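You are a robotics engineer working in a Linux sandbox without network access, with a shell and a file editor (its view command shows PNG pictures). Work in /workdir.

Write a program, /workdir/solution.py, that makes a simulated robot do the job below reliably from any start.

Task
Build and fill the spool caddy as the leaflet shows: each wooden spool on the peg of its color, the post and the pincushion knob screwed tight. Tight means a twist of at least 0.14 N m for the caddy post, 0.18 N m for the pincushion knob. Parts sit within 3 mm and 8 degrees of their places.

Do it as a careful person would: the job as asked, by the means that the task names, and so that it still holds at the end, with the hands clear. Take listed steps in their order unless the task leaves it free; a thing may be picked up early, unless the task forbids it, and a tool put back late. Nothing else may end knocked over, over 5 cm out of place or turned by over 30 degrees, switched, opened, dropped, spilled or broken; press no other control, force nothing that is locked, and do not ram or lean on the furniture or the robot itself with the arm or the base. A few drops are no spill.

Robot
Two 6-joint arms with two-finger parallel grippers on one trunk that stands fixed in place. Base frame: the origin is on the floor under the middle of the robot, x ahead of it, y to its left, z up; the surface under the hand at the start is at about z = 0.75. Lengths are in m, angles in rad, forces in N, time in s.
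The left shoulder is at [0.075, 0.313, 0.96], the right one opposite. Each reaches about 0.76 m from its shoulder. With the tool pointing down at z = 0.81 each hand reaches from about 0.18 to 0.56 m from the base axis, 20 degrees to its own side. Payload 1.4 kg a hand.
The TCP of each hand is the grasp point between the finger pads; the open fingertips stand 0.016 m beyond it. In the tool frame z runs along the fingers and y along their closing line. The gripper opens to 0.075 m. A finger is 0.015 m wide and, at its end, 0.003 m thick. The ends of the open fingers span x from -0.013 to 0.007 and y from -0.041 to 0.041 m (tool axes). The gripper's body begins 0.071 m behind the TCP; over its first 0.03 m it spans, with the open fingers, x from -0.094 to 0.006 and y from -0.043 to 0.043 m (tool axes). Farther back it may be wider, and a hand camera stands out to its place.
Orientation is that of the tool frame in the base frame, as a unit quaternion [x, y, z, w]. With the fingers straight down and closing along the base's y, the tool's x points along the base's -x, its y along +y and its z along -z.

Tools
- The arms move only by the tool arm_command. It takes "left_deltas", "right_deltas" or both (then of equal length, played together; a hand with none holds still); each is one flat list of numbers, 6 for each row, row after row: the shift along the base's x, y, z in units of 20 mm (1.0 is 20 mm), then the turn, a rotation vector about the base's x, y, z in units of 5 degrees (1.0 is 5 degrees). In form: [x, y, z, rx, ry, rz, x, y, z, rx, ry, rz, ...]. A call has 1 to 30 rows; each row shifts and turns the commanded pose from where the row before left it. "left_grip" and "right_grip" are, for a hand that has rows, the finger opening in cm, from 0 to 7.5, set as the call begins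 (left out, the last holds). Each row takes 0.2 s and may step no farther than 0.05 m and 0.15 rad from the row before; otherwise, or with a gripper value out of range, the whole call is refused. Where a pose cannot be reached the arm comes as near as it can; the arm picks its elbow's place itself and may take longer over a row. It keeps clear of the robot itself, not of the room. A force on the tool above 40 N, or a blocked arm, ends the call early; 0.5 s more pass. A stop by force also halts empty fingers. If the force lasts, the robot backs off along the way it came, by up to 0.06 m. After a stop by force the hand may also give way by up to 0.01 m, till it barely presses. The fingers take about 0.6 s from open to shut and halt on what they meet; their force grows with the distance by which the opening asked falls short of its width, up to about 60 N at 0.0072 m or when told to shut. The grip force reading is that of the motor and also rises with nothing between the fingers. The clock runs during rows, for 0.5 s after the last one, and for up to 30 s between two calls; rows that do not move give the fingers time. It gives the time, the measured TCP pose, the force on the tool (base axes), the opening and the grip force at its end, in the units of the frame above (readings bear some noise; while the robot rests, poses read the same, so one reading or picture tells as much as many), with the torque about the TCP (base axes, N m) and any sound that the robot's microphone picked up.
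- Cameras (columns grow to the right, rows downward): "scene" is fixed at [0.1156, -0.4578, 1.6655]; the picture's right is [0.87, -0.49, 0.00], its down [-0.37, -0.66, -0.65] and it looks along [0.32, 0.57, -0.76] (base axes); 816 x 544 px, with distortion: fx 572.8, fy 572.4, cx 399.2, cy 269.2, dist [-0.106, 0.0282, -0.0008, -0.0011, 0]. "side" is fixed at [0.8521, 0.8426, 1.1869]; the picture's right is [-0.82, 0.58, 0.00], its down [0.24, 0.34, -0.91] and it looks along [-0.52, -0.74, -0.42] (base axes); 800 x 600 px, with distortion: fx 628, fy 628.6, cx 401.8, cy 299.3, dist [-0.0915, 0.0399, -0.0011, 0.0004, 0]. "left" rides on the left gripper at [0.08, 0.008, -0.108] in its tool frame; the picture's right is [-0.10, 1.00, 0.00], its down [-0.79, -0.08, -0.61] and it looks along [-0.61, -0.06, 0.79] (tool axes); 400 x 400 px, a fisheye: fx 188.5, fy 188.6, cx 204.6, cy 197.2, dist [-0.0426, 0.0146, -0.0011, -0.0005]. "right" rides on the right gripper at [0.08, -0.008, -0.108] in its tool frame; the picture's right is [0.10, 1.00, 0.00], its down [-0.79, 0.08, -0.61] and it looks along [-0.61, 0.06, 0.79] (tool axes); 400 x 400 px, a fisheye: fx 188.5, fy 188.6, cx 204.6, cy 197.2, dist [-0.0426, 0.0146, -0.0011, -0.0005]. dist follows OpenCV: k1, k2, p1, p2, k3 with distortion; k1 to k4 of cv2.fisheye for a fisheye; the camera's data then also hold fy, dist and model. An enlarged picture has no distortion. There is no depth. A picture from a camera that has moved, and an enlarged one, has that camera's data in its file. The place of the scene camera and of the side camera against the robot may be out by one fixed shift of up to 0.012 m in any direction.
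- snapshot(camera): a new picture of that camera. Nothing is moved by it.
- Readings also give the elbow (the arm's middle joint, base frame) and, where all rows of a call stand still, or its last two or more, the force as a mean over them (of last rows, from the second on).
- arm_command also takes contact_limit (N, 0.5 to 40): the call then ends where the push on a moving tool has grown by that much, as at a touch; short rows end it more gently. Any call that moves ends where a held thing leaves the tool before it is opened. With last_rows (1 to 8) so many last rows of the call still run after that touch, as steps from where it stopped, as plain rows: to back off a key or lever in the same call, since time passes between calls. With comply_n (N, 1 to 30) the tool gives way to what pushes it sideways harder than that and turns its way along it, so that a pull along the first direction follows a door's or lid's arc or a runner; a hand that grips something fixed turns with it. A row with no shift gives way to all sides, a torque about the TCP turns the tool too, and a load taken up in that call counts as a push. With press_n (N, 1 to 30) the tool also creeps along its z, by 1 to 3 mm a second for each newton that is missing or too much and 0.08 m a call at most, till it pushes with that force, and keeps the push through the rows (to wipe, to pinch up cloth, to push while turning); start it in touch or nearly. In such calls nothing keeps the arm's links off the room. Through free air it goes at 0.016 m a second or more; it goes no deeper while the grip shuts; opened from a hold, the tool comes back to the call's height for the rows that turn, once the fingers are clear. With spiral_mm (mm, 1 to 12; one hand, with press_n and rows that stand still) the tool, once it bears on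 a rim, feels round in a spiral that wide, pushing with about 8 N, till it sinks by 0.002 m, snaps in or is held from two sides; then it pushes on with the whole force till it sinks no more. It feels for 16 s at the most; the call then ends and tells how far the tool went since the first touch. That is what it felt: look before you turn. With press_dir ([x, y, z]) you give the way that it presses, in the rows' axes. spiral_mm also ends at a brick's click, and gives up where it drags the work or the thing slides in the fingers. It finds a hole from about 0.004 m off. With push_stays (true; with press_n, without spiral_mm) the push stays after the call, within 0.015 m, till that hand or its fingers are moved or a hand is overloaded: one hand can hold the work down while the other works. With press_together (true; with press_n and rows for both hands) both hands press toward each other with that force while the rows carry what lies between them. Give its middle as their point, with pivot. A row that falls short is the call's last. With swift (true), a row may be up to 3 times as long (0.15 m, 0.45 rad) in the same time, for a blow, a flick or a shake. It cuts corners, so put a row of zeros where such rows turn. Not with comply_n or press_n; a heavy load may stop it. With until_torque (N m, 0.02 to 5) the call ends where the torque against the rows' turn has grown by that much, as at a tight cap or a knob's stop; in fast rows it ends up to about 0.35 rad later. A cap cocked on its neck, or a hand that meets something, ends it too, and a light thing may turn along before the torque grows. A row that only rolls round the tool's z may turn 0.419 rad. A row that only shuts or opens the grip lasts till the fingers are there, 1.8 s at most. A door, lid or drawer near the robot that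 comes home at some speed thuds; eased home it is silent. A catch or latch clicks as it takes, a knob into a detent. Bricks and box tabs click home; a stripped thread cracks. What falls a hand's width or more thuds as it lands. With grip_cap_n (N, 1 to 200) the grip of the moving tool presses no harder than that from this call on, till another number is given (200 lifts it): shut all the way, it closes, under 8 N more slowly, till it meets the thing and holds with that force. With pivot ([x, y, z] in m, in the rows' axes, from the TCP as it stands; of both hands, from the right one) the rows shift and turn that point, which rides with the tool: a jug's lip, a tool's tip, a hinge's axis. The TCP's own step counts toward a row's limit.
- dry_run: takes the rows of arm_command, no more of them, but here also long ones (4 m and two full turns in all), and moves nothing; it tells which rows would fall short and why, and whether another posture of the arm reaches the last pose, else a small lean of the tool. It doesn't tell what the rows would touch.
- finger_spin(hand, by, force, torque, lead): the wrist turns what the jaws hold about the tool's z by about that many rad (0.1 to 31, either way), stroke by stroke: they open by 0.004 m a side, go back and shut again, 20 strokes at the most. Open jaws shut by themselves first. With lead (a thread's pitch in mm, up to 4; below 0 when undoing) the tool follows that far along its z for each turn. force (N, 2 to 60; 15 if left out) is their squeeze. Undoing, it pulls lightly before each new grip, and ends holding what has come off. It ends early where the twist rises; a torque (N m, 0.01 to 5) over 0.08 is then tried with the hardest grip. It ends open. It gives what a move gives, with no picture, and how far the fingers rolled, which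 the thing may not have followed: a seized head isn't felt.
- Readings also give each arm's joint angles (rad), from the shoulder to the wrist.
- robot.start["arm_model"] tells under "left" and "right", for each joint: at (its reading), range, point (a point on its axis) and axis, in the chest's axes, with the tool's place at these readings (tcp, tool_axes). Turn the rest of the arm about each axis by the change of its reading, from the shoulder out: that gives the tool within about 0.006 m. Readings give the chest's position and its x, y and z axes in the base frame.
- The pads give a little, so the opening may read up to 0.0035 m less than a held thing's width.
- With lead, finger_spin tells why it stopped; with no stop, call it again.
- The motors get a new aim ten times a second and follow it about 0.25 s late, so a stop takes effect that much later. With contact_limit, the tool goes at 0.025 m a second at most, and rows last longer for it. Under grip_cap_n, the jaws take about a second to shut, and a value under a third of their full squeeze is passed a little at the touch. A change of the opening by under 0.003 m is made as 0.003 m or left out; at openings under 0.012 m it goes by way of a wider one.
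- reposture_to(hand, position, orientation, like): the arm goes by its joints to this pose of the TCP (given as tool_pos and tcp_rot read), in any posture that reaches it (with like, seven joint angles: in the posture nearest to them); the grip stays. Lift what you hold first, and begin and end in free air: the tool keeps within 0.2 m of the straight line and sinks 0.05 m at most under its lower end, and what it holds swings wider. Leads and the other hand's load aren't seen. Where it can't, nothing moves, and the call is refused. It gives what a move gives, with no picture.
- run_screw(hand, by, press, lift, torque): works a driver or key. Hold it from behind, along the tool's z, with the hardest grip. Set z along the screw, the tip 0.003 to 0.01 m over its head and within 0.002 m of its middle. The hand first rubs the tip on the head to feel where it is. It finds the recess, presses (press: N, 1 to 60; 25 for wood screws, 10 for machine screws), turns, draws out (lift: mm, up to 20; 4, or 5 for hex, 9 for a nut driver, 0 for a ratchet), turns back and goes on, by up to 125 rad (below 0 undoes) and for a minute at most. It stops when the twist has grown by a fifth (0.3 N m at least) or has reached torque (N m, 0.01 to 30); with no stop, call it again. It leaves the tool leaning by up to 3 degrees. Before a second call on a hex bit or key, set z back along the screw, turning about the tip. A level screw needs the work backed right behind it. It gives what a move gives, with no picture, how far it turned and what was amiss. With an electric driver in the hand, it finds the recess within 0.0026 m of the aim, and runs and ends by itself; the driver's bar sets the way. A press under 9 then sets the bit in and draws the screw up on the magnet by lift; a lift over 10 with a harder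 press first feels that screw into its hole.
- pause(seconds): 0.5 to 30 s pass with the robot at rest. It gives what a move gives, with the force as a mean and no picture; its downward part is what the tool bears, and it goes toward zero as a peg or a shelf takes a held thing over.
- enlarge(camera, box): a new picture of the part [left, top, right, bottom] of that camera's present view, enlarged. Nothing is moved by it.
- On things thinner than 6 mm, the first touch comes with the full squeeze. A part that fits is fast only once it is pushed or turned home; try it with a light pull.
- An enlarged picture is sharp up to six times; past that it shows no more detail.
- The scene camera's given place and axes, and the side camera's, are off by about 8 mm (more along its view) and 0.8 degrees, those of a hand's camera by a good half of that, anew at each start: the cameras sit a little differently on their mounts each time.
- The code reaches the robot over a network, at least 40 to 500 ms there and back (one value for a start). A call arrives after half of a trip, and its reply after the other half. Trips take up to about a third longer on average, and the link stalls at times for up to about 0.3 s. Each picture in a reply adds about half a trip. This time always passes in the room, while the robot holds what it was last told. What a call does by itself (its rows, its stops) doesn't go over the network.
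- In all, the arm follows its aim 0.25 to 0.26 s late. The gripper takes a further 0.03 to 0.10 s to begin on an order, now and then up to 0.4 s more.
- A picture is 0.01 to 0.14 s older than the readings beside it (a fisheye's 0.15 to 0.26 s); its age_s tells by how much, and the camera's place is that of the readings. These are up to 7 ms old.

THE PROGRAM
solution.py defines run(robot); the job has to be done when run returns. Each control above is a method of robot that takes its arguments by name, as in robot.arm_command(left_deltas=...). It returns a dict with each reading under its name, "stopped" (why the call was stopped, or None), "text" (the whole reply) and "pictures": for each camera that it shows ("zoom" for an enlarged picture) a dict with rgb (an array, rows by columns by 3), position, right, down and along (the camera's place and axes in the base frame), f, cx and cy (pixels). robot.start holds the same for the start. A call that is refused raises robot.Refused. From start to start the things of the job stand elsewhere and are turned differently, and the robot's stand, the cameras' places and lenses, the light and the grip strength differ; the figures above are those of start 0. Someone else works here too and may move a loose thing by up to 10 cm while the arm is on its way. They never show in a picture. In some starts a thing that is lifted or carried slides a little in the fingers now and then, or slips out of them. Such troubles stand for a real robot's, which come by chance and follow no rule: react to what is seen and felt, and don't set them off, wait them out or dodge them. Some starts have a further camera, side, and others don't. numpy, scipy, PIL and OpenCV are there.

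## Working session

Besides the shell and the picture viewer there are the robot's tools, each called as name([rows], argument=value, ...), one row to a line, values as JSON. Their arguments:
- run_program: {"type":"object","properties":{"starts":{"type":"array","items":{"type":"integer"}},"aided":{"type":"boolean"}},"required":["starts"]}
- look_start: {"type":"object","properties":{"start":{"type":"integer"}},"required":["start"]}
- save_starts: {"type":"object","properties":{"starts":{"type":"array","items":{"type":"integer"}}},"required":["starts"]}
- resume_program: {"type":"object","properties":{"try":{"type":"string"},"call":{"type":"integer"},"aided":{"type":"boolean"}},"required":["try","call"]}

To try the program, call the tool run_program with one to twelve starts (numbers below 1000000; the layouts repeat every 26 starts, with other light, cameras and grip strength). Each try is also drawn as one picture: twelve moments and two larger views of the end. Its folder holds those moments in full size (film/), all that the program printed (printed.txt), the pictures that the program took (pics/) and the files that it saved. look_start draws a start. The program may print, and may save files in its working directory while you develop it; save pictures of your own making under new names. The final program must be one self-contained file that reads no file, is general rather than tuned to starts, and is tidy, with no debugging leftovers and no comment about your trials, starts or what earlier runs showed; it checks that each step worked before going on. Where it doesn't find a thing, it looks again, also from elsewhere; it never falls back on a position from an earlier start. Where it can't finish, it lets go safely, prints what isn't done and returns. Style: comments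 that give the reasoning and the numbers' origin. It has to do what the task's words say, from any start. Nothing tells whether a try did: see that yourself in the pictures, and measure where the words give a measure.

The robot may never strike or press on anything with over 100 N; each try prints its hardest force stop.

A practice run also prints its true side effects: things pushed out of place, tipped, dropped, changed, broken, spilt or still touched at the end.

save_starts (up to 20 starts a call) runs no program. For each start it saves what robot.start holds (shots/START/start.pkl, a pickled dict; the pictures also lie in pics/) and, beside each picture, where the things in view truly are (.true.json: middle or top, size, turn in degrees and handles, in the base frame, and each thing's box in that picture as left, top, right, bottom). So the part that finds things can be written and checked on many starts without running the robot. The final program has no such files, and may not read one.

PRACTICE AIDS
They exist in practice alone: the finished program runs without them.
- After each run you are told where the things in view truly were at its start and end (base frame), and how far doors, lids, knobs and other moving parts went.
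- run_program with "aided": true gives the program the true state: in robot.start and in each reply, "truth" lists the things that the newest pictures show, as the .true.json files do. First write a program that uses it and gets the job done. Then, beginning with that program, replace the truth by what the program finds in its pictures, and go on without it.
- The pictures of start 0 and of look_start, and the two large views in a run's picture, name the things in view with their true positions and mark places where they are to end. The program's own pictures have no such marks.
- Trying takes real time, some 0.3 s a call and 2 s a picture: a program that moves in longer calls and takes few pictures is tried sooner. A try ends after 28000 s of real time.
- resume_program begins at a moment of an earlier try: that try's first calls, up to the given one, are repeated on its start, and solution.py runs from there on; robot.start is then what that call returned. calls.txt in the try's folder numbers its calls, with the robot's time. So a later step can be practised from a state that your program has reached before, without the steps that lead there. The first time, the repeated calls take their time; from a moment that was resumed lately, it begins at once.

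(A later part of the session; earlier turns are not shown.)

```bash
cd /workdir && ls && wc -l src/*.py && cat e7.py
```

```text
a.txt
arr.pkl
bak
build.py
cal.pkl
cal2.pkl
cal3.pkl
cal4.pkl
cmds.py
colours.pkl
colours.py
dev
dump.py
e1.py
e2.py
e3.py
e4.py
e5.py
e6.py
e7.py
edit.py
ev.py
exp
f1.txt
f1n.txt
f2.txt
f2n.txt
fake.py
fingcal.py
fk.txt
hunt.pkl
jogs.pkl
l1.txt
l2.txt
lab.py
lab2.py
lay.py
leaf.py
leaf2.py
lf
lib.py
lib_old.py
mont.py
partcal.py
partcal2.py
partobs.pkl
pics
pics.py
pics2.py
pk.py
pk2.py
rec
replay.py
rp.py
runs
seat.pkl
shapecal.py
shapefit.py
shifts.pkl
shots
show.py
solution.py
src
start0
state_cal4.pkl
stiff.py
sy
t1.py
t10.py
t11.py
t12.py
t13.py
t13a.txt
t13b.txt
t14.py
t15.py
t16.py
t17.py
t18.py
t19.py
t2.py
t20.py
t21.py
t22.py
t23.py
t24.py
t25.py
t26.py
t27.py
t28.py
t29.py
t3.py
t30.py
t31.py
t32.py
t33.py
t34.py
t35.py
t36.py
t37.py
t38.py
t39.py
t4.py
t40.py
t41.py
t42.py
t43.py
t44.py
t45.py
t46.py
t47.py
t48.py
t49.py
t5.py
t50.py
t51.py
t52.py
t53.py
t54.py
t55.py
t56.py
t57.py
t58.py
t59.py
t6.py
t60.py
t61.py
t62.py
t63.py
t64.py
t65.py
t66.py
t67.py
t68.py
t69.py
t7.py
t70.py
t71.py
t72.py
t73.py
t74.py
t75.py
t76.py
t77.py
t78.py
t79.py
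t8.py
t80.py
t81.py
t9.py
v
views.py
wh
wh_res.pkl
wh_rows.pkl
   123 src/10_geometry.py
   207 src/20_shapes.py
   199 src/30_vision.py
   221 src/35_finding.py
   266 src/40_arm.py
    41 src/45_calibration.py
   144 src/50_rig.py
   188 src/55_world.py
   355 src/60_planning.py
   309 src/65_lookout.py
   401 src/70_job.py
  2454 total
from edit import *
sub('65_lookout.py', ('''        T = Fit(sights, fit.T, doubt(0.003, 0.06), around, reaches=(4, 3, 2, 2)).T
''', '''        T = Fit(sights, fit.T, doubt(0.003, 0.06), around, reaches=(4, 3, 2, 2)).T
        if held is None and kind is THIMBLE_KIND and length((T - seat.pose)[:3, 3]) < 7 * MM:
            # Brass mirrors the walnut, so its edges tell its distance badly. But this near it has to stand flat on the tier.
            T = Fit(sights, shift(*kind.shape.middle(T)[:2], seat.pose[2, 3]), doubt((0.003, 0.003, 0.0002), 0.005), around).T
'''),
('''            fit = refit(view, kind, part.T, 0.006 if part.seat else 0.012, others)
''', '''            # Up on the tier's dark walnut, edges are as faint as in the hand's shadow.
            fit = refit(view, kind, part.T, 0.006 if part.seat else 0.012, others, HAND_SHADE * (part.middle[2] > TABLE + 0.1))
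'''),
('''            if fit:
                # A camera that is far off does not improve on what is known, unless the part has moved.
                T, close = self.world.settled(kind, fit.T, view.eye), length(part.middle - view.eye) < 0.35
                if not part.seat''', '''            T, close = fit and self.world.settled(kind, fit.T, view.eye), length(part.middle - view.eye) < 0.35
            # A part that seems to have left the ground was moved away along the line of sight.
            if fit and (part.seat or self.world.aloft(kind, part.T) or not self.world.aloft(kind, T)):
                # A camera that is far off does not improve on what is known, unless the part has moved.
                if not part.seat'''))
sub('55_world.py', ('''    def solids(self, *without):
        """All that a hand has to miss.''', '''    def aloft(self, kind, T):
        """Whether a part at T is clear of the ground."""
        rims = carry(T, kind.shape.rims)
        return (rims[:, 2] - self.ground(rims)).min() > 3 * MM

    def solids(self, *without):
        """All that a hand has to miss.'''))
swap('35_finding.py', 'def refit_held(', 'def register(', '''def refit_held(view, kind, T, tool, others=()):
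    """The fit of a held part, or None. It may have slid in the fingers, swung about the line between them, or stayed askew."""
    fits, pad = [refit(view, kind, T, 5 * MM, others, HAND_SHADE)], tool @ PAD
    for axis, most in (pad[:3, 1], 90), (unit(np.cross(pad[:3, 1], T[:3, 2])), 30):
        if not any(fit and fit.support > kind.support + 0.15 for fit in fits):
            swung = nudged(pad, np.arange(-most, most + 1, 7.5)[:, None] * DEG * np.r_[0, 0, 0, axis]) @ inverse(pad) @ T
            guess, _ = max((slide(view, kind.shape, guess, 0.012, others, stride=3) for guess in swung), key=lambda trial: trial[1])
            fits.append(refit(view, kind, guess, 2 * MM, others, HAND_SHADE))
    return best_fit(*fits)


''')
sub('60_planning.py', ('''    # then, and from 30 degrees on it may jam corner to corner.
    for skew in np.array([0, -15, 15, -30, 30, -45, 45]) * DEG:
        risk = (3 if flat else 6) * abs(skew) + 6 * max(abs(skew) - 15 * DEG, 0)
''', '''    # then, and from 30 degrees on it may jam corner to corner; the post's short shoulder does so even before that.
    for skew in np.array([0, -15, 15, -30, 30, -45, 45]) * DEG:
        risk = ((3 if flat else 6) + 4 * (heights[grip] > 0.07)) * abs(skew) + 6 * max(abs(skew) - 15 * DEG, 0)
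'''),
('''                costs[able] += 0.5 * self.blindness(''', '''                if part.kind is POST_KIND:
                    # Swinging into line, the long post shoves aside what is in its way: a point for each centimetre.
                    costs[able] -= 100 * gaps(np.broadcast_to(gripped, tools.shape)[able], balls_of(part.kind, np.eye(4)), solids, 0.0).min(1)
                costs[able] += 0.5 * self.blindness('''),
('''                costs += 1.2 * np.abs(pitch - 40 * DEG) + 8 * np.maximum(pitch - 52 * DEG, 0)
''', '''                costs += 1.2 * np.abs(pitch - 40 * DEG) + 8 * np.maximum(pitch - 52 * DEG, 0)
                # From a steep hand the knob hides what is put on the tier.
                costs += 5 * np.maximum(15 * DEG - pitch, 0) * (seat.host is self.world.tier)
'''),
('''        for tilt in 0.0, np.pi / 2:
            goals = self.spots(part, tilt=tilt)''', '''        # One that has swung in the fingers may have to be laid down one end first.
        for tilt in np.array([0, 90, 102, 78, 114, 66]) * DEG:
            goals = self.spots(part, tilt=tilt)'''))
sub('70_job.py', ('''(2.5 if part.kind is THIMBLE_KIND else 5)''', '''(2.3 if part.kind is THIMBLE_KIND else 5)'''),
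('''                print(f'Setback: {trouble}.')
                self.upset = True
''', '''                print(f'Setback: {trouble}.')
                self.upset = True
                if self.rig.clock > PATIENCE:
                    break
'''),
('''PITCH = 0.001       # of both threads
''', '''PITCH = 0.001       # of both threads
PATIENCE = 4000     # after so many seconds, well over twice what the job takes, nothing is tried over and over
'''))
sub('50_rig.py', ('''        self.robot = robot
''', '''        self.robot, self.clock = robot, robot.start['clock']
'''), ('''        for arm in self.arms:
            arm.note(reply)
''', '''        self.clock = reply['clock']
        for arm in self.arms:
            arm.note(reply)
'''))
```

```bash
cd /workdir && cat src/10_geometry.py src/20_shapes.py src/30_vision.py
```

```text
from contextlib import suppress
from dataclasses import dataclass, replace
from functools import cached_property
from itertools import combinations_with_replacement, islice, product

import cv2
import numpy as np
from scipy.optimize import least_squares
from scipy.spatial.transform import Rotation

MM = 0.001
DEG = np.pi / 180
UP = np.array([0.0, 0.0, 1.0])
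TABLE = 0.75        # height of the table top, from the task


class Trouble(Exception):
    """A step did not work out; the caller looks again and retries, or gives up."""


# ---------------------------------------------------------------------------------------------
# Poses: 4 x 4 matrices in the robot's base frame. Most helpers also take stacks of them.
# ---------------------------------------------------------------------------------------------

def pose(rotation=np.eye(3), position=(0.0, 0.0, 0.0)):
    rotation, position = np.asarray(rotation), np.asarray(position)
    T = np.zeros(np.broadcast_shapes(rotation.shape[:-2], position.shape[:-1]) + (4, 4))
    T[..., :3, :3], T[..., :3, 3], T[..., 3, 3] = rotation, position, 1.0
    return T


def shift(x=0.0, y=0.0, z=0.0):
    return pose(position=np.stack(np.broadcast_arrays(x, y, z), -1))


def turn(axis, angle):
    """Rotation about the x, y or z axis (0, 1, 2)."""
    T = pose(position=np.zeros(np.shape(angle) + (3,)))
    i, j = (axis + 1) % 3, (axis + 2) % 3
    T[..., i, i] = T[..., j, j] = np.cos(angle)
    T[..., j, i], T[..., i, j] = np.sin(angle), -np.sin(angle)
    return T


def inverse(T):
    back = np.swapaxes(T[..., :3, :3], -1, -2)
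    return pose(back, -(back @ T[..., :3, 3:])[..., 0])


def carry(T, points):
    """Points (n x 3) given in the frame T, in the frame that T is given in."""
    return points @ np.swapaxes(T[..., :3, :3], -1, -2) + T[..., None, :3, 3]


def nudged(T, step):
    """T shifted by step[:3] and turned about its own origin by the rotation vector step[3:]."""
    spin = Rotation.from_rotvec(step[..., 3:].reshape(-1, 3)).as_matrix().reshape(step.shape[:-1] + (3, 3))
    return pose(spin @ T[..., :3, :3], T[..., :3, 3] + step[..., :3])


def between(A, B):
    """The step that nudges A to B."""
    move, spin = B[..., :3, 3] - A[..., :3, 3], B[..., :3, :3] @ np.swapaxes(A[..., :3, :3], -1, -2)
    return np.concatenate([move, Rotation.from_matrix(spin.reshape(-1, 3, 3)).as_rotvec().reshape(move.shape)], -1)


def length(v):
    return np.linalg.norm(v, axis=-1)


def unit(v):
    return v / (length(v)[..., None] + 1e-12)


def wrap(angle, period=2 * np.pi):
    return (angle + period / 2) % period - period / 2


def yaw_of(T):
    return np.arctan2(T[..., 1, 0], T[..., 0, 0])


def tilt_of(T):
    return np.arccos(np.clip(T[..., 2, 2], -1, 1))


def heading_of(v):
    return np.arctan2(v[..., 1], v[..., 0])


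def on_table(T):
    """T set level on the table; its place and yaw stay."""
    return shift(*T[:2, 3], TABLE) @ turn(2, yaw_of(T))


def lowered(T, eye, by):
    """T moved along the line of sight from eye till it is lower by so much."""
    sight = T[:3, 3] - eye
    return pose(position=sight * by / max(-sight[2], 0.01)) @ T


def about(point, T):
    """The motion T, made about this point in place of the origin."""
    return pose(position=point) @ T @ pose(position=-point)


def grid(*axes):
    """All combinations of the given values, as one flat array for each."""
    return [values.ravel() for values in np.meshgrid(*axes, indexing='ij')]


def ball(centre, radius):
    """Points that span a ball."""
    return centre + radius * np.r_[np.eye(3), -np.eye(3)]


def tool_facing(heading, pitch):
    """Fingers closing level, and leaning by pitch from straight down toward heading.

    The hand camera is then on the side away from heading.
    """
    return turn(2, heading) @ turn(1, np.pi - np.asarray(pitch))


# ---------------------------------------------------------------------------------------------
# The kit. Every piece is made of turned bodies. Their profiles (radius and height in mm, from
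# the foot up) were measured in enlarged pictures and are good to about 0.1 mm.
# ---------------------------------------------------------------------------------------------

class Shape:
    """Turned bodies with parallel axes: (x, y, [(radius, height, finish of the face up to there)])."""

    def __init__(self, *bodies):
        self.bodies, faces, rings, finish = bodies, [], [], []
        for x, y, profile in bodies:
            first = len(faces)
            for a, b in zip(profile, profile[1:]):
                faces.append((x, y, a[0], a[1], b[0], b[1]))
                finish.append(b[2])
            last = len(faces) - 1
            rings += [(x, y, p[0], p[1], max(first + i - 1, first), min(first + i, last))
                      for i, p in enumerate(profile) if p[0] > 0]
        self.faces = np.array(faces) * MM
        self.rings, self.ring_faces = np.array(rings)[:, :4] * MM, np.array(rings)[:, 4:].astype(int)
        run = self.faces[:, 4:] - self.faces[:, 2:4]
        self.widths, self.normals = length(run), unit(run)[:, ::-1] * [1, -1]
        a, b = self.ring_faces.T
        self.finish = finish = np.array(finish)
        # A ring that is no outline shows well where the finish changes, faintly at a crease.
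        creased = (self.normals[a] * self.normals[b]).sum(1) < 0.5
        self.ring_shows = np.where((finish[a] != finish[b]) | (a == b), 1.0, 0.3 * creased)
        self.height = self.rings[:, 3].max()
        self.radius = (length(self.rings[:, :2]) + self.rings[:, 2]).max()
        self.span = np.hypot(self.radius, self.height / 2)
        c, s = np.cos(np.arange(16) * np.pi / 8), np.sin(np.arange(16) * np.pi / 8)
        self.rims = np.vstack([np.c_[x + r * c, y + r * s, z + 0 * c] for x, y, r, z in self.rings])

    def middle(self, T):
        return T[..., :3, 3] + T[..., :3, 2] * self.height / 2

    def placed(self, middle, heading=0.0, tilt=0.0):
        """The pose that has its middle there and its axis leaning by tilt toward heading."""
        return pose(position=middle) @ turn(2, heading) @ turn(1, tilt) @ shift(z=-self.height / 2)

    def around(self, T, margin):
        """Points that span the shape and a margin."""
        return ball(self.middle(T), self.span + margin)

    def moved(self, dx, dy, dz):
        """Its bodies, shifted (mm), to be built into another shape."""
        return [(x + dx, y + dy, [(r, z + dz, *finish) for r, z, *finish in profile]) for x, y, profile in self.bodies]

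    def cast(self, eye, rays):
        """For each ray eye + t * ray: t and the face of its first hit (inf and -1 for a miss)."""
        x, y, r0, z0, r1, z1 = self.faces.T
        ex, ey = eye[0] - x, eye[1] - y
        dx, dy, dz = rays.T[..., None]
        flat = z1 == z0
        slope = (r1 - r0) / np.where(flat, 1, z1 - z0)
        r = r0 + slope * (eye[2] - z0)
        a, b = dx * dx + dy * dy - (slope * dz) ** 2, ex * dx + ey * dy - r * slope * dz
        with np.errstate(all='ignore'):
            t = (z0 - eye[2]) / dz
            off = np.hypot(ex + t * dx, ey + t * dy)
            hit = np.where(flat & (t > 0) & ((off - r0) * (off - r1) <= 0), t, np.inf)
            root = np.sqrt(b * b - a * (ex * ex + ey * ey - r * r))
            for t in ((-b - root) / a, (-b + root) / a):
                z = eye[2] + t * dz
                hit = np.where(~flat & (t > 0) & (t < hit) & ((z - z0) * (z - z1) <= 0), t, hit)
        t = hit.min(1)
        return t, np.where(np.isfinite(t), hit.argmin(1), -1)

    def edges(self, eye, spacing):
        """Points, tangents and weights of the edges that show from eye."""
        def spread(counts):
            owner = np.repeat(np.arange(len(counts)), counts)
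            return owner, (np.arange(len(owner)) - (np.cumsum(counts) - counts)[owner] + 0.5) / counts[owner]

        ring, part = spread(np.clip(2 * np.pi * self.rings[:, 2] / spacing, 10, 160).astype(int))
        x, y, r, z = self.rings[ring].T
        c, s = np.cos(2 * np.pi * part), np.sin(2 * np.pi * part)
        points, tangents = np.c_[x + r * c, y + r * s, z], np.c_[-s, c, 0 * c]
        sight = eye - points
        sight = np.c_[sight[:, 0] * c + sight[:, 1] * s, sight[:, 2]]
        front = (self.normals[self.ring_faces[ring]] * sight[:, None]).sum(2) > 0
        weights = np.where(front[:, 0] != front[:, 1], 1.0, front[:, 0] * self.ring_shows[ring])

        # The two straight outlines of each cone or cylinder face.
        counts = np.maximum(1, np.round(self.widths / spacing)).astype(int) * (self.normals[:, 0] > 0.05)
        face, part = spread(counts)
        x, y, r0, z0, r1, z1 = self.faces[face].T
        graze = (r0 - self.normals[face, 1] / self.normals[face, 0] * (eye[2] - z0)) / np.hypot(eye[0] - x, eye[1] - y)
        for side in (-1, 1):
            angle = np.arctan2(eye[1] - y, eye[0] - x) + side * np.arccos(np.clip(graze, -1, 1))
            c, s, r = np.cos(angle), np.sin(angle), r0 + part * (r1 - r0)
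            points = np.r_[points, np.c_[x + r * c, y + r * s, z0 + part * (z1 - z0)]]
            tangents = np.r_[tangents, unit(np.c_[(r1 - r0) * c, (r1 - r0) * s, z1 - z0])]
            weights = np.r_[weights, np.minimum(1, self.widths[face] / spacing) * (np.abs(graze) < 1)]
        points, tangents, weights = points[weights > 0], tangents[weights > 0], weights[weights > 0]
        open_ = (1 - self.cast(eye, points - eye)[0]) * length(points - eye) < 0.6 * MM
        return points[open_], tangents[open_], weights[open_]


# The leaflet's view from above: red in front, then these against the clock.
PEG_COLOURS = ('red', 'orange', 'yellow', 'green', 'blue', 'purple', 'white')
PEGS = {colour: 66.0 * np.array([np.sin(2 * np.pi * i / 7), -np.cos(2 * np.pi * i / 7)])
        for i, colour in enumerate(PEG_COLOURS)}
PINS = [39.0 * np.array([np.cos(angle), np.sin(angle)]) for angle in np.array([45, 135, 225, -45]) * DEG]

BASE = Shape(
    (0, 0, [(0, -1), (83, -1, 'walnut'), (87.4, 3.4, 'walnut'), (87.75, 13.4, 'walnut'), (83.95, 20, 'walnut'),
            (0, 20, 'walnut')]),
    (0, 0, [(2.5, 20), (2.5, 32.8, 'steel'), (1.9, 33.8, 'steel'), (0, 33.8, 'steel')]),
    *[(*PEGS[colour], [(16.47, 20.1), (2.93, 20.1, colour), (2.93, 48.4, 'beech'), (2.45, 49.4, 'beech'),
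                       (0, 49.4, 'beech')]) for colour in PEG_COLOURS])
POST = Shape((0, 0, [(0, 14), (3.2, 14, 'hole'), (3.2, 0, 'hole'), (14.92, 0, 'walnut'), (14.92, 14.85, 'walnut'),
                     (9, 20.1, 'walnut'), (11.97, 26.7, 'walnut'), (11.97, 57.5, 'walnut'), (9.1, 65.65, 'walnut'),
                     (13.92, 73.6, 'walnut'), (13.92, 79.7, 'walnut'), (2.95, 79.7, 'walnut'), (2.95, 108.4, 'steel'),
                     (2.1, 109.6, 'steel'), (0, 109.6, 'steel')]))
TIER = Shape(
    (0, 0, [(3.27, 0), (52.9, 0, 'walnut'), (52.9, 6.4, 'walnut'), (52.5, 6.8, 'walnut'), (13.33, 6.8, 'walnut'),
            (13.33, 17.7, 'walnut'), (3.27, 17.7, 'walnut'), (3.27, 0, 'hole')]),
    *[(*pin, [(2.7, 6.8), (2.7, 19.2, 'beech'), (1.7, 20.8, 'beech'), (0, 20.8, 'beech')]) for pin in PINS])
KNOB = Shape((0, 0, [(0, 12), (3.2, 12, 'hole'), (3.2, 0, 'hole'), (15.8, 0, 'walnut'), (15.8, 13, 'walnut'),
                     (22.95, 17.7, 'walnut'), (22.95, 27.7, 'walnut'), (21.7, 31.7, 'cushion'), (19.75, 35.8, 'cushion'),
                     (14.4, 40.6, 'cushion'), (7.3, 43.8, 'cushion'), (0, 44.7, 'cushion')]))
THIMBLE = Shape((0, 0, [(0, 19), (6.3, 17, 'brass'), (8.4, 0, 'brass'), (9.55, 0, 'brass'), (9.55, 1.95, 'brass'),
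                        (8.88, 3.3, 'brass'), (7.14, 17.6, 'brass'), (5, 20.85, 'brass'), (0, 20.85, 'brass')]))
BOBBIN = Shape((0, 0, [(3.1, 0), (10.29, 0, 'steel'), (10.29, 1.05, 'steel'), (9.39, 1.05, 'steel'), (9.39, 10.5, 'pink'),
                       (10.29, 10.5, 'steel'), (10.29, 11.55, 'steel'), (3.1, 11.55, 'steel'), (3.1, 0, 'hole')]))

# What a held part is lined up with, once the post is in the base and the tier on the post.
BASE_WITH_POST = Shape(*BASE.bodies, *POST.moved(0, 0, 20))
TIER_WITH_STUD = Shape(*TIER.bodies, *POST.moved(0, 0, -79.7))


def spool_shape(colour):
    return Shape((0, 0, [(3.5, 0), (4.8, 0, 'beech'), (12.42, 0, colour), (14.5, 0, 'beech'), (14.86, 0.35, 'beech'),
                         (14.86, 2.3, 'beech'), (12.3, 5.1, 'beech'), (14.04, 5.1, colour), (14.04, 35.1, colour),
                         (12.3, 35.1, colour), (14.86, 37.9, 'beech'), (14.86, 39.85, 'beech'), (14.5, 40.2, 'beech'),
                         (12.42, 40.2, 'beech'), (4.8, 40.2, colour), (3.5, 40.2, 'beech'), (3.5, 0, 'hole')]))


@dataclass(eq=False)
class Kind:
    name: str
    shape: Shape
    colour: str                 # the finish by which it is spotted
    bulk: list                  # cylinders that hold it: (x, y, radius, from, to), in mm
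    grips: list = ()            # where the pads may take it: (height, width) in mm, and the planner's cost for that
    girth: float = 0.0          # what the open fingers have to pass, in mm
    either_end: bool = False    # it is the same upside down
    support: float = 0.5        # share of its edges that a true sighting shows at least


# Grip heights keep the fingertips, which reach 8 mm below the pads' middle, off what the part stands on;
# the high, costly ones are for a hand that has to lie flat. Walnut on walnut and steel on the grey
# table show few edges, hence the lower shares.
BASE_KIND = Kind('caddy base', BASE, 'walnut', [(0, 0, 88, 0, 19), (0, 0, 2.5, 20, 34)]
                 + [(*peg, 3, 20, 49.4) for peg in PEGS.values()])
POST_KIND = Kind('caddy post', POST, 'walnut', [(0, 0, 15, 0, 18), (0, 0, 12, 18, 70), (0, 0, 14, 70, 80), (0, 0, 3, 80, 110)],
                 [(48, 24, 0), (35, 24, 0.15), (76, 27.8, 0.3)], 30)
TIER_KIND = Kind('upper tier', TIER, 'walnut', [(0, 0, 53, 0, 5.8), (0, 0, 13.3, 6.8, 17.7)]
                 + [(*pin, 2.7, 6.8, 20.8) for pin in PINS], [(16.3, 26.7, 0)], 26.7, support=0.45)
KNOB_KIND = Kind('pincushion knob', KNOB, 'cushion', [(0, 0, 16, 0, 15), (0, 0, 23, 15, 33), (0, 0, 18, 33, 44)],
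                 [(24, 45.9, 0), (28, 45.9, 0.8)], 46, support=0.35)
BOBBIN_KIND = Kind('bobbin', BOBBIN, 'pink', [(0, 0, 10.3, 0, 11.6)], [(9.5, 20.6, 0), (12, 20.6, 0.8)], 20.6, True, 0.4)
THIMBLE_KIND = Kind('thimble', THIMBLE, 'brass', [(0, 0, 9.5, 0, 4), (0, 0, 8.5, 4, 20.9)],
                    [(12, 16.2, 0), (10, 16.8, 0.15), (16, 15.2, 0.8)], 19)
SPOOL_KINDS = {colour: Kind(f'{colour} spool', spool_shape(colour), colour, [(0, 0, 14.9, 0, 40.2)],
                            [(27, 29.2, 0), (20, 28.6, 0.15), (34, 29.7, 0.3)], 29.7, True) for colour in PEG_COLOURS}


class Outline:
    """Straight edges, as lines through lists of corners."""

    def __init__(self, *outlines):
        self.outlines = outlines

    def edges(self, eye, spacing):
        points, tangents = [], []
        for outline in self.outlines:
            for a, b in zip(outline, outline[1:]):
                count = int(np.clip(length(b - a) / spacing, 3, 14))
                points.append(a + np.linspace(0.15, 0.85, count)[:, None] * (b - a))
                tangents.append(np.tile(unit(b - a), (count, 1)))
        points = np.vstack(points)
        return points, np.vstack(tangents), np.ones(len(points))


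SQUARE = np.array([(1, 1, 0), (1, -1, 0), (-1, -1, 0), (-1, 1, 0), (1, 1, 0)])

# The two square boards that parts come on. The larger one has three short pins along one side.
BOARD_HALVES, BOARD_HEIGHT = (0.095, 0.105), 0.009
BOARD_PINS = shift(np.array([-0.071, -0.021, 0.029]), -0.059, BOARD_HEIGHT)

# The leaflet: an A3 sheet that leans back on a stand.
SHEET = shift(z=0.0045) @ turn(1, -60 * DEG) @ shift(x=0.15)      # its middle, from that of its foot
SHEET_HALF = np.array([0.15, 0.21, 0.0])
SHEET_CORNERS = SQUARE * SHEET_HALF
LEAFLET = Outline(carry(SHEET, SHEET_CORNERS))

# A finger's outline as the hand's own camera sees it, in the tool frame (mm, y from the pad):
# along the straight edge to the tip, and back along the flared edge.
FINGER = np.array([(6.7, 19.4, -40.9), (6.0, 7.82, -12.4), (5.9, 3.02, 14.1), (6.0, 2.04, 15.1),
                   (4.57, 0.25, 16.05), (-8.94, -0.07, 12.15), (-34.7, 0.8, -20.9)]) * MM


def both_fingers(points, opening):
    return [(points + [0, opening / 2, 0]) * [1, side, 1] for side in (-1, 1)]

# ---------------------------------------------------------------------------------------------
# Measuring in pictures: a shape's edges are projected and pulled onto the edges in the picture.
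# ---------------------------------------------------------------------------------------------

# Colours as log(red / green) and log(green / blue), which light and shade hardly change. Each finish
# lies near a line from its glossy or pale look to its full one: (one end, other end, scatter).
TINTS = {'white': ((-0.02, 0.0), (0.1, 0.14), 0.05), 'board': ((0.13, 0.17), (0.2, 0.31), 0.04),
         'beech': ((0.2, 0.33), (0.32, 0.53), 0.06), 'walnut': ((0.2, 0.1), (0.43, 0.36), 0.05),
         'red': ((0.85, 0.02), (1.15, 0.04), 0.12), 'cushion': ((0.55, 0.01), (1.0, -0.03), 0.08),
         'pink': ((0.42, -0.13), (0.53, 0.0), 0.07), 'orange': ((0.55, 0.54), (0.68, 0.85), 0.1),
         'yellow': ((0.18, 0.95), (0.27, 1.4), 0.13), 'brass': ((0.2, 0.62), (0.33, 0.95), 0.09),
         'green': ((-0.65, 0.52), (-0.45, 0.45), 0.13), 'blue': ((-0.4, -0.6), (-0.2, -0.4), 0.12),
         'purple': ((0.32, -0.58), (0.37, -0.4), 0.11)}


class View:
    """An enlarged (undistorted) picture and the pose T of the camera that took it."""

    def __init__(self, picture, T):
        self.rgb, self.f, self.T = picture['rgb'], picture['f'], T
        self.centre = np.array([picture['cx'], picture['cy']])
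        self.size = np.array(self.rgb.shape[1::-1])
        self.smooth = cv2.GaussianBlur(self.rgb.astype(np.float32), (0, 0), 0.7)
        self.covered = np.zeros(self.rgb.shape[:2], np.float32)     # 1 where something is in the way
        self.maps = {}

    @cached_property
    def tint(self):
        return -np.diff(np.log(self.smooth + 12), axis=2)       # the 12 keeps grain in the dark from counting

    def likeness(self, finish):
        """For each pixel, from 0 to 1, how well its colour fits this finish."""
        if finish not in self.maps:
            pale, full, scatter = (np.float32(value) for value in TINTS[finish])
            along = np.clip((self.tint - pale) @ (full - pale) / ((full - pale) @ (full - pale)), 0, 1)
            self.maps[finish] = np.exp(-0.5 * (length(self.tint - pale - along[..., None] * (full - pale)) / scatter) ** 2)
        return self.maps[finish]

    def blurred(self, sigma):
        if sigma not in self.maps:
            self.maps[sigma] = cv2.GaussianBlur(self.smooth, (0, 0), sigma)
        return self.maps[sigma]

    @property
    def eye(self):
        return self.T[:3, 3]

    def project(self, points):
        local = (points - self.eye) @ self.T[:3, :3]
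        return self.f * local[..., :2] / np.maximum(local[..., 2:], 0.01) + self.centre

    def scale(self, point):
        """Pixels to the metre at this point."""
        return self.f / max((point - self.eye) @ self.T[:3, 2], 0.01)

    def rays(self, pixels):
        return np.concatenate([(pixels - self.centre) / self.f, np.ones_like(pixels[..., :1])], -1) @ self.T[:3, :3].T

    def on_level(self, pixels, z):
        rays = self.rays(pixels)
        return self.eye + rays * (z - self.eye[2]) / np.minimum(rays[..., 2:], -1e-3)

    def shows(self, pixels):
        inside = ((pixels > 3) & (pixels < self.size - 4)).all(-1)
        return inside & (sample(self.covered, pixels) < 0.5)

    def cover(self, points, margin=2):
        """Marks the convex hull of these points as out of sight."""
        hull = cv2.convexHull(np.clip(self.project(points), -5000, 5000).astype(np.int32))
        cv2.fillConvexPoly(self.covered, hull, 1.0)
        cv2.polylines(self.covered, [hull], True, 1.0, 2 * margin + 1)


def sample(image, pixels):
    """Bilinear samples of a picture at any array of (column, row)."""
    flat = pixels.reshape(-1, 2).astype(np.float32)
    rows = np.zeros((len(flat) // 1024 + 1, 1024, 2), np.float32)     # remap takes no long rows
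    rows.reshape(-1, 2)[:len(flat)] = flat
    values = cv2.remap(image, rows, None, cv2.INTER_LINEAR, borderMode=cv2.BORDER_REPLICATE)
    return values.reshape((-1,) + image.shape[2:])[:len(flat)].reshape(pixels.shape[:-1] + image.shape[2:])


def in_front(eye, points, others):
    """Which points are hidden from eye by one of the (shape, pose) in others."""
    hidden = np.zeros(len(points), bool)
    reach = length(points - eye)
    rays = (points - eye) / reach[:, None]
    for shape, T in others:
        near = ~hidden & (length(np.cross(rays, shape.middle(T) - eye)) < shape.span)
        if near.any():
            hidden[near] = shape.cast((eye - T[:3, 3]) @ T[:3, :3], rays[near] @ T[:3, :3])[0] < reach[near] - 0.6 * MM
    return hidden


def visible_edges(view, shape, T, others=(), spacing=6):
    """Edge points about spacing pixels apart: places, pixels, normals in the picture, weights."""
    eye = (view.eye - T[:3, 3]) @ T[:3, :3]
    points, tangents, weights = shape.edges(eye, spacing * length(eye) / view.f)
    points, tangents = carry(T, points), tangents @ T[:3, :3].T
    pixels = view.project(points)
    along = unit(view.project(points + 1e-4 * tangents) - pixels)
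    seen = view.shows(pixels)
    seen[seen] = ~in_front(view.eye, points[seen], others)
    return points[seen], pixels[seen], (along[:, ::-1] * [-1, 1])[seen], weights[seen]


def edge_offsets(view, pixels, normals, reach):
    """How far along each normal the nearest clear edge lies (pixels), and how clear it is (0 to 1)."""
    steps = np.arange(-reach - 1, reach + 1.01, 0.5)
    across = pixels[:, None] + steps[:, None] * normals[:, None]
    along = (normals[:, ::-1] * [-1, 1])[:, None]
    profile = sum(sample(view.smooth, across + k * along) for k in (-1.5, 0, 1.5)) / 3
    slope = length(profile[:, 2:] - profile[:, :-2])
    before, peak, after, steps = slope[:, :-2], slope[:, 1:-1], slope[:, 2:], steps[2:-2]
    appeal = ((peak >= after) & (peak > before)) * np.minimum(peak, 25) * np.exp(-0.5 * (steps / (0.6 * reach)) ** 2)
    best = np.arange(len(pixels)), appeal.argmax(1)
    before, peak, after = before[best], peak[best], after[best]
    fine = 0.25 * np.clip((before - after) / np.minimum(before - 2 * peak + after, -1e-6), -1, 1)
    # Grain makes slopes of up to 3 grey levels a pixel; from 15 on an edge is beyond doubt.
    return steps[best[1]] + fine, np.clip((peak - 3) / 12, 0, 1) * (appeal[best] > 0)


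def doubt(position, angle):
    """The information matrix of a pose known to about so many m and rad (one figure or three each)."""
    return np.diag(np.r_[np.broadcast_to(position, 3), np.broadcast_to(angle, 3)] ** -2.0)


class Fit:
    """The pose T of one rigid thing that best explains its edges in one or more views.

    sights is a list of (view, shape); prior is what is known about the guess beforehand.
    support is the share of the edges in sight that were found, and seen is their number.
    weakest is that share among the edges that run in the worst direction.
    """

    def __init__(self, sights, guess, prior, others=(), reaches=(10, 6, 4, 2.5, 2)):
        self.T, self.information, self.support, self.weakest, self.seen = guess, prior, 0.0, 0.0, 0.0
        for reach in reaches:
            rows = [self.measure(view, shape, others, reach) for view, shape in sights]
            change, offsets, weights, clear, normals = (np.concatenate(column) for column in zip(*rows))
            self.seen = weights.sum()
            if self.seen < 3:
                return
            back, step = between(self.T, guess), np.zeros(6)
            for k in range(6):
                # Wrong edges lose their say as the tolerance shrinks. Neighbouring points err
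                # together, so each counts as if it were good to one pixel only.
                tolerance = max(0.35, 0.15 * reach, 0.5 * reach * 0.6 ** k)
                say = weights * clear / (1 + ((offsets - change @ step) / tolerance) ** 2)
                self.information = change.T @ (change * say[:, None]) + prior
                step = np.linalg.solve(self.information, change.T @ (say * offsets) + prior @ back)
            self.T = nudged(self.T, step)
        found = weights * clear * (np.abs(offsets - change @ step) < 0.8)
        running = np.cos(heading_of(normals)[:, None] - np.arange(0, 180, 15) * DEG) ** 2
        self.support, self.weakest = found.sum() / self.seen, (found @ running / (weights @ running + 1e-9)).min()

    def measure(self, view, shape, others, reach):
        points, pixels, normals, weights = visible_edges(view, shape, self.T, others)
        offsets, clear = edge_offsets(view, pixels, normals, reach)
        local = (points - view.eye) @ view.T[:3, :3]
        by_shift = np.c_[normals, -(normals * local[:, :2]).sum(1) / local[:, 2]] * view.f / local[:, 2:] @ view.T[:3, :3].T
        return np.c_[by_shift, np.cross(points - self.T[:3, 3], by_shift)], offsets, weights, clear, normals


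def colour_spots(view, shape, T, others=()):
    """Pixels spread over what shows of a shape, listed by the finish that should be seen there."""
    outline = view.project(carry(T, shape.rims))
    pixels = np.stack(grid(*np.linspace(outline.min(0), outline.max(0), 18)[1:-1].T), -1)
    rays = view.rays(pixels)
    depth, face = shape.cast((view.eye - T[:3, 3]) @ T[:3, :3], rays @ T[:3, :3])
    seen = (face >= 0) & view.shows(pixels)
    seen[seen] = ~in_front(view.eye, view.eye + rays[seen] * depth[seen, None], others)
    finish = np.where(seen, shape.finish[face], '')
    return {name: pixels[finish == name] for name in TINTS if name in finish}


def slide(view, shape, T, radius, others=(), stride=None):
    """T moved across the line of sight by up to radius (m), to where edges and colours agree best.

    Also gives that agreement, from 0 to 1. stride is the search's step in pixels.
    """
    scale = view.scale(T[:3, 3])
    stride = stride or max(1.5, round(radius * scale / 7) / 2)
    _, pixels, normals, weights = visible_edges(view, shape, T, others, spacing=max(6, 2 * stride))
    if not len(pixels):
        return T, 0.0
    count = int(radius * scale / stride) + 1
    moves = np.stack(grid(*[stride * np.arange(-count, count + 1)] * 2), -1)
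    moves = moves[length(moves) <= stride * count][:, None]
    blurred = view.blurred(0.8 * stride)
    rise = length(sample(blurred, pixels + moves + stride * normals) - sample(blurred, pixels + moves - stride * normals))
    agreement = np.sqrt(np.minimum(rise / 60, 1)) @ weights / weights.sum()
    spots = colour_spots(view, shape, T, others) if isinstance(shape, Shape) else None
    if spots:
        likeness = np.hstack([sample(view.likeness(finish), at + moves) for finish, at in spots.items()])
        agreement = 0.65 * agreement + 0.35 * likeness.mean(1)
    best = moves[agreement.argmax(), 0]
    return pose(T[:3, :3], T[:3, 3] + view.T[:3, :2] @ best / scale), agreement.max()
```

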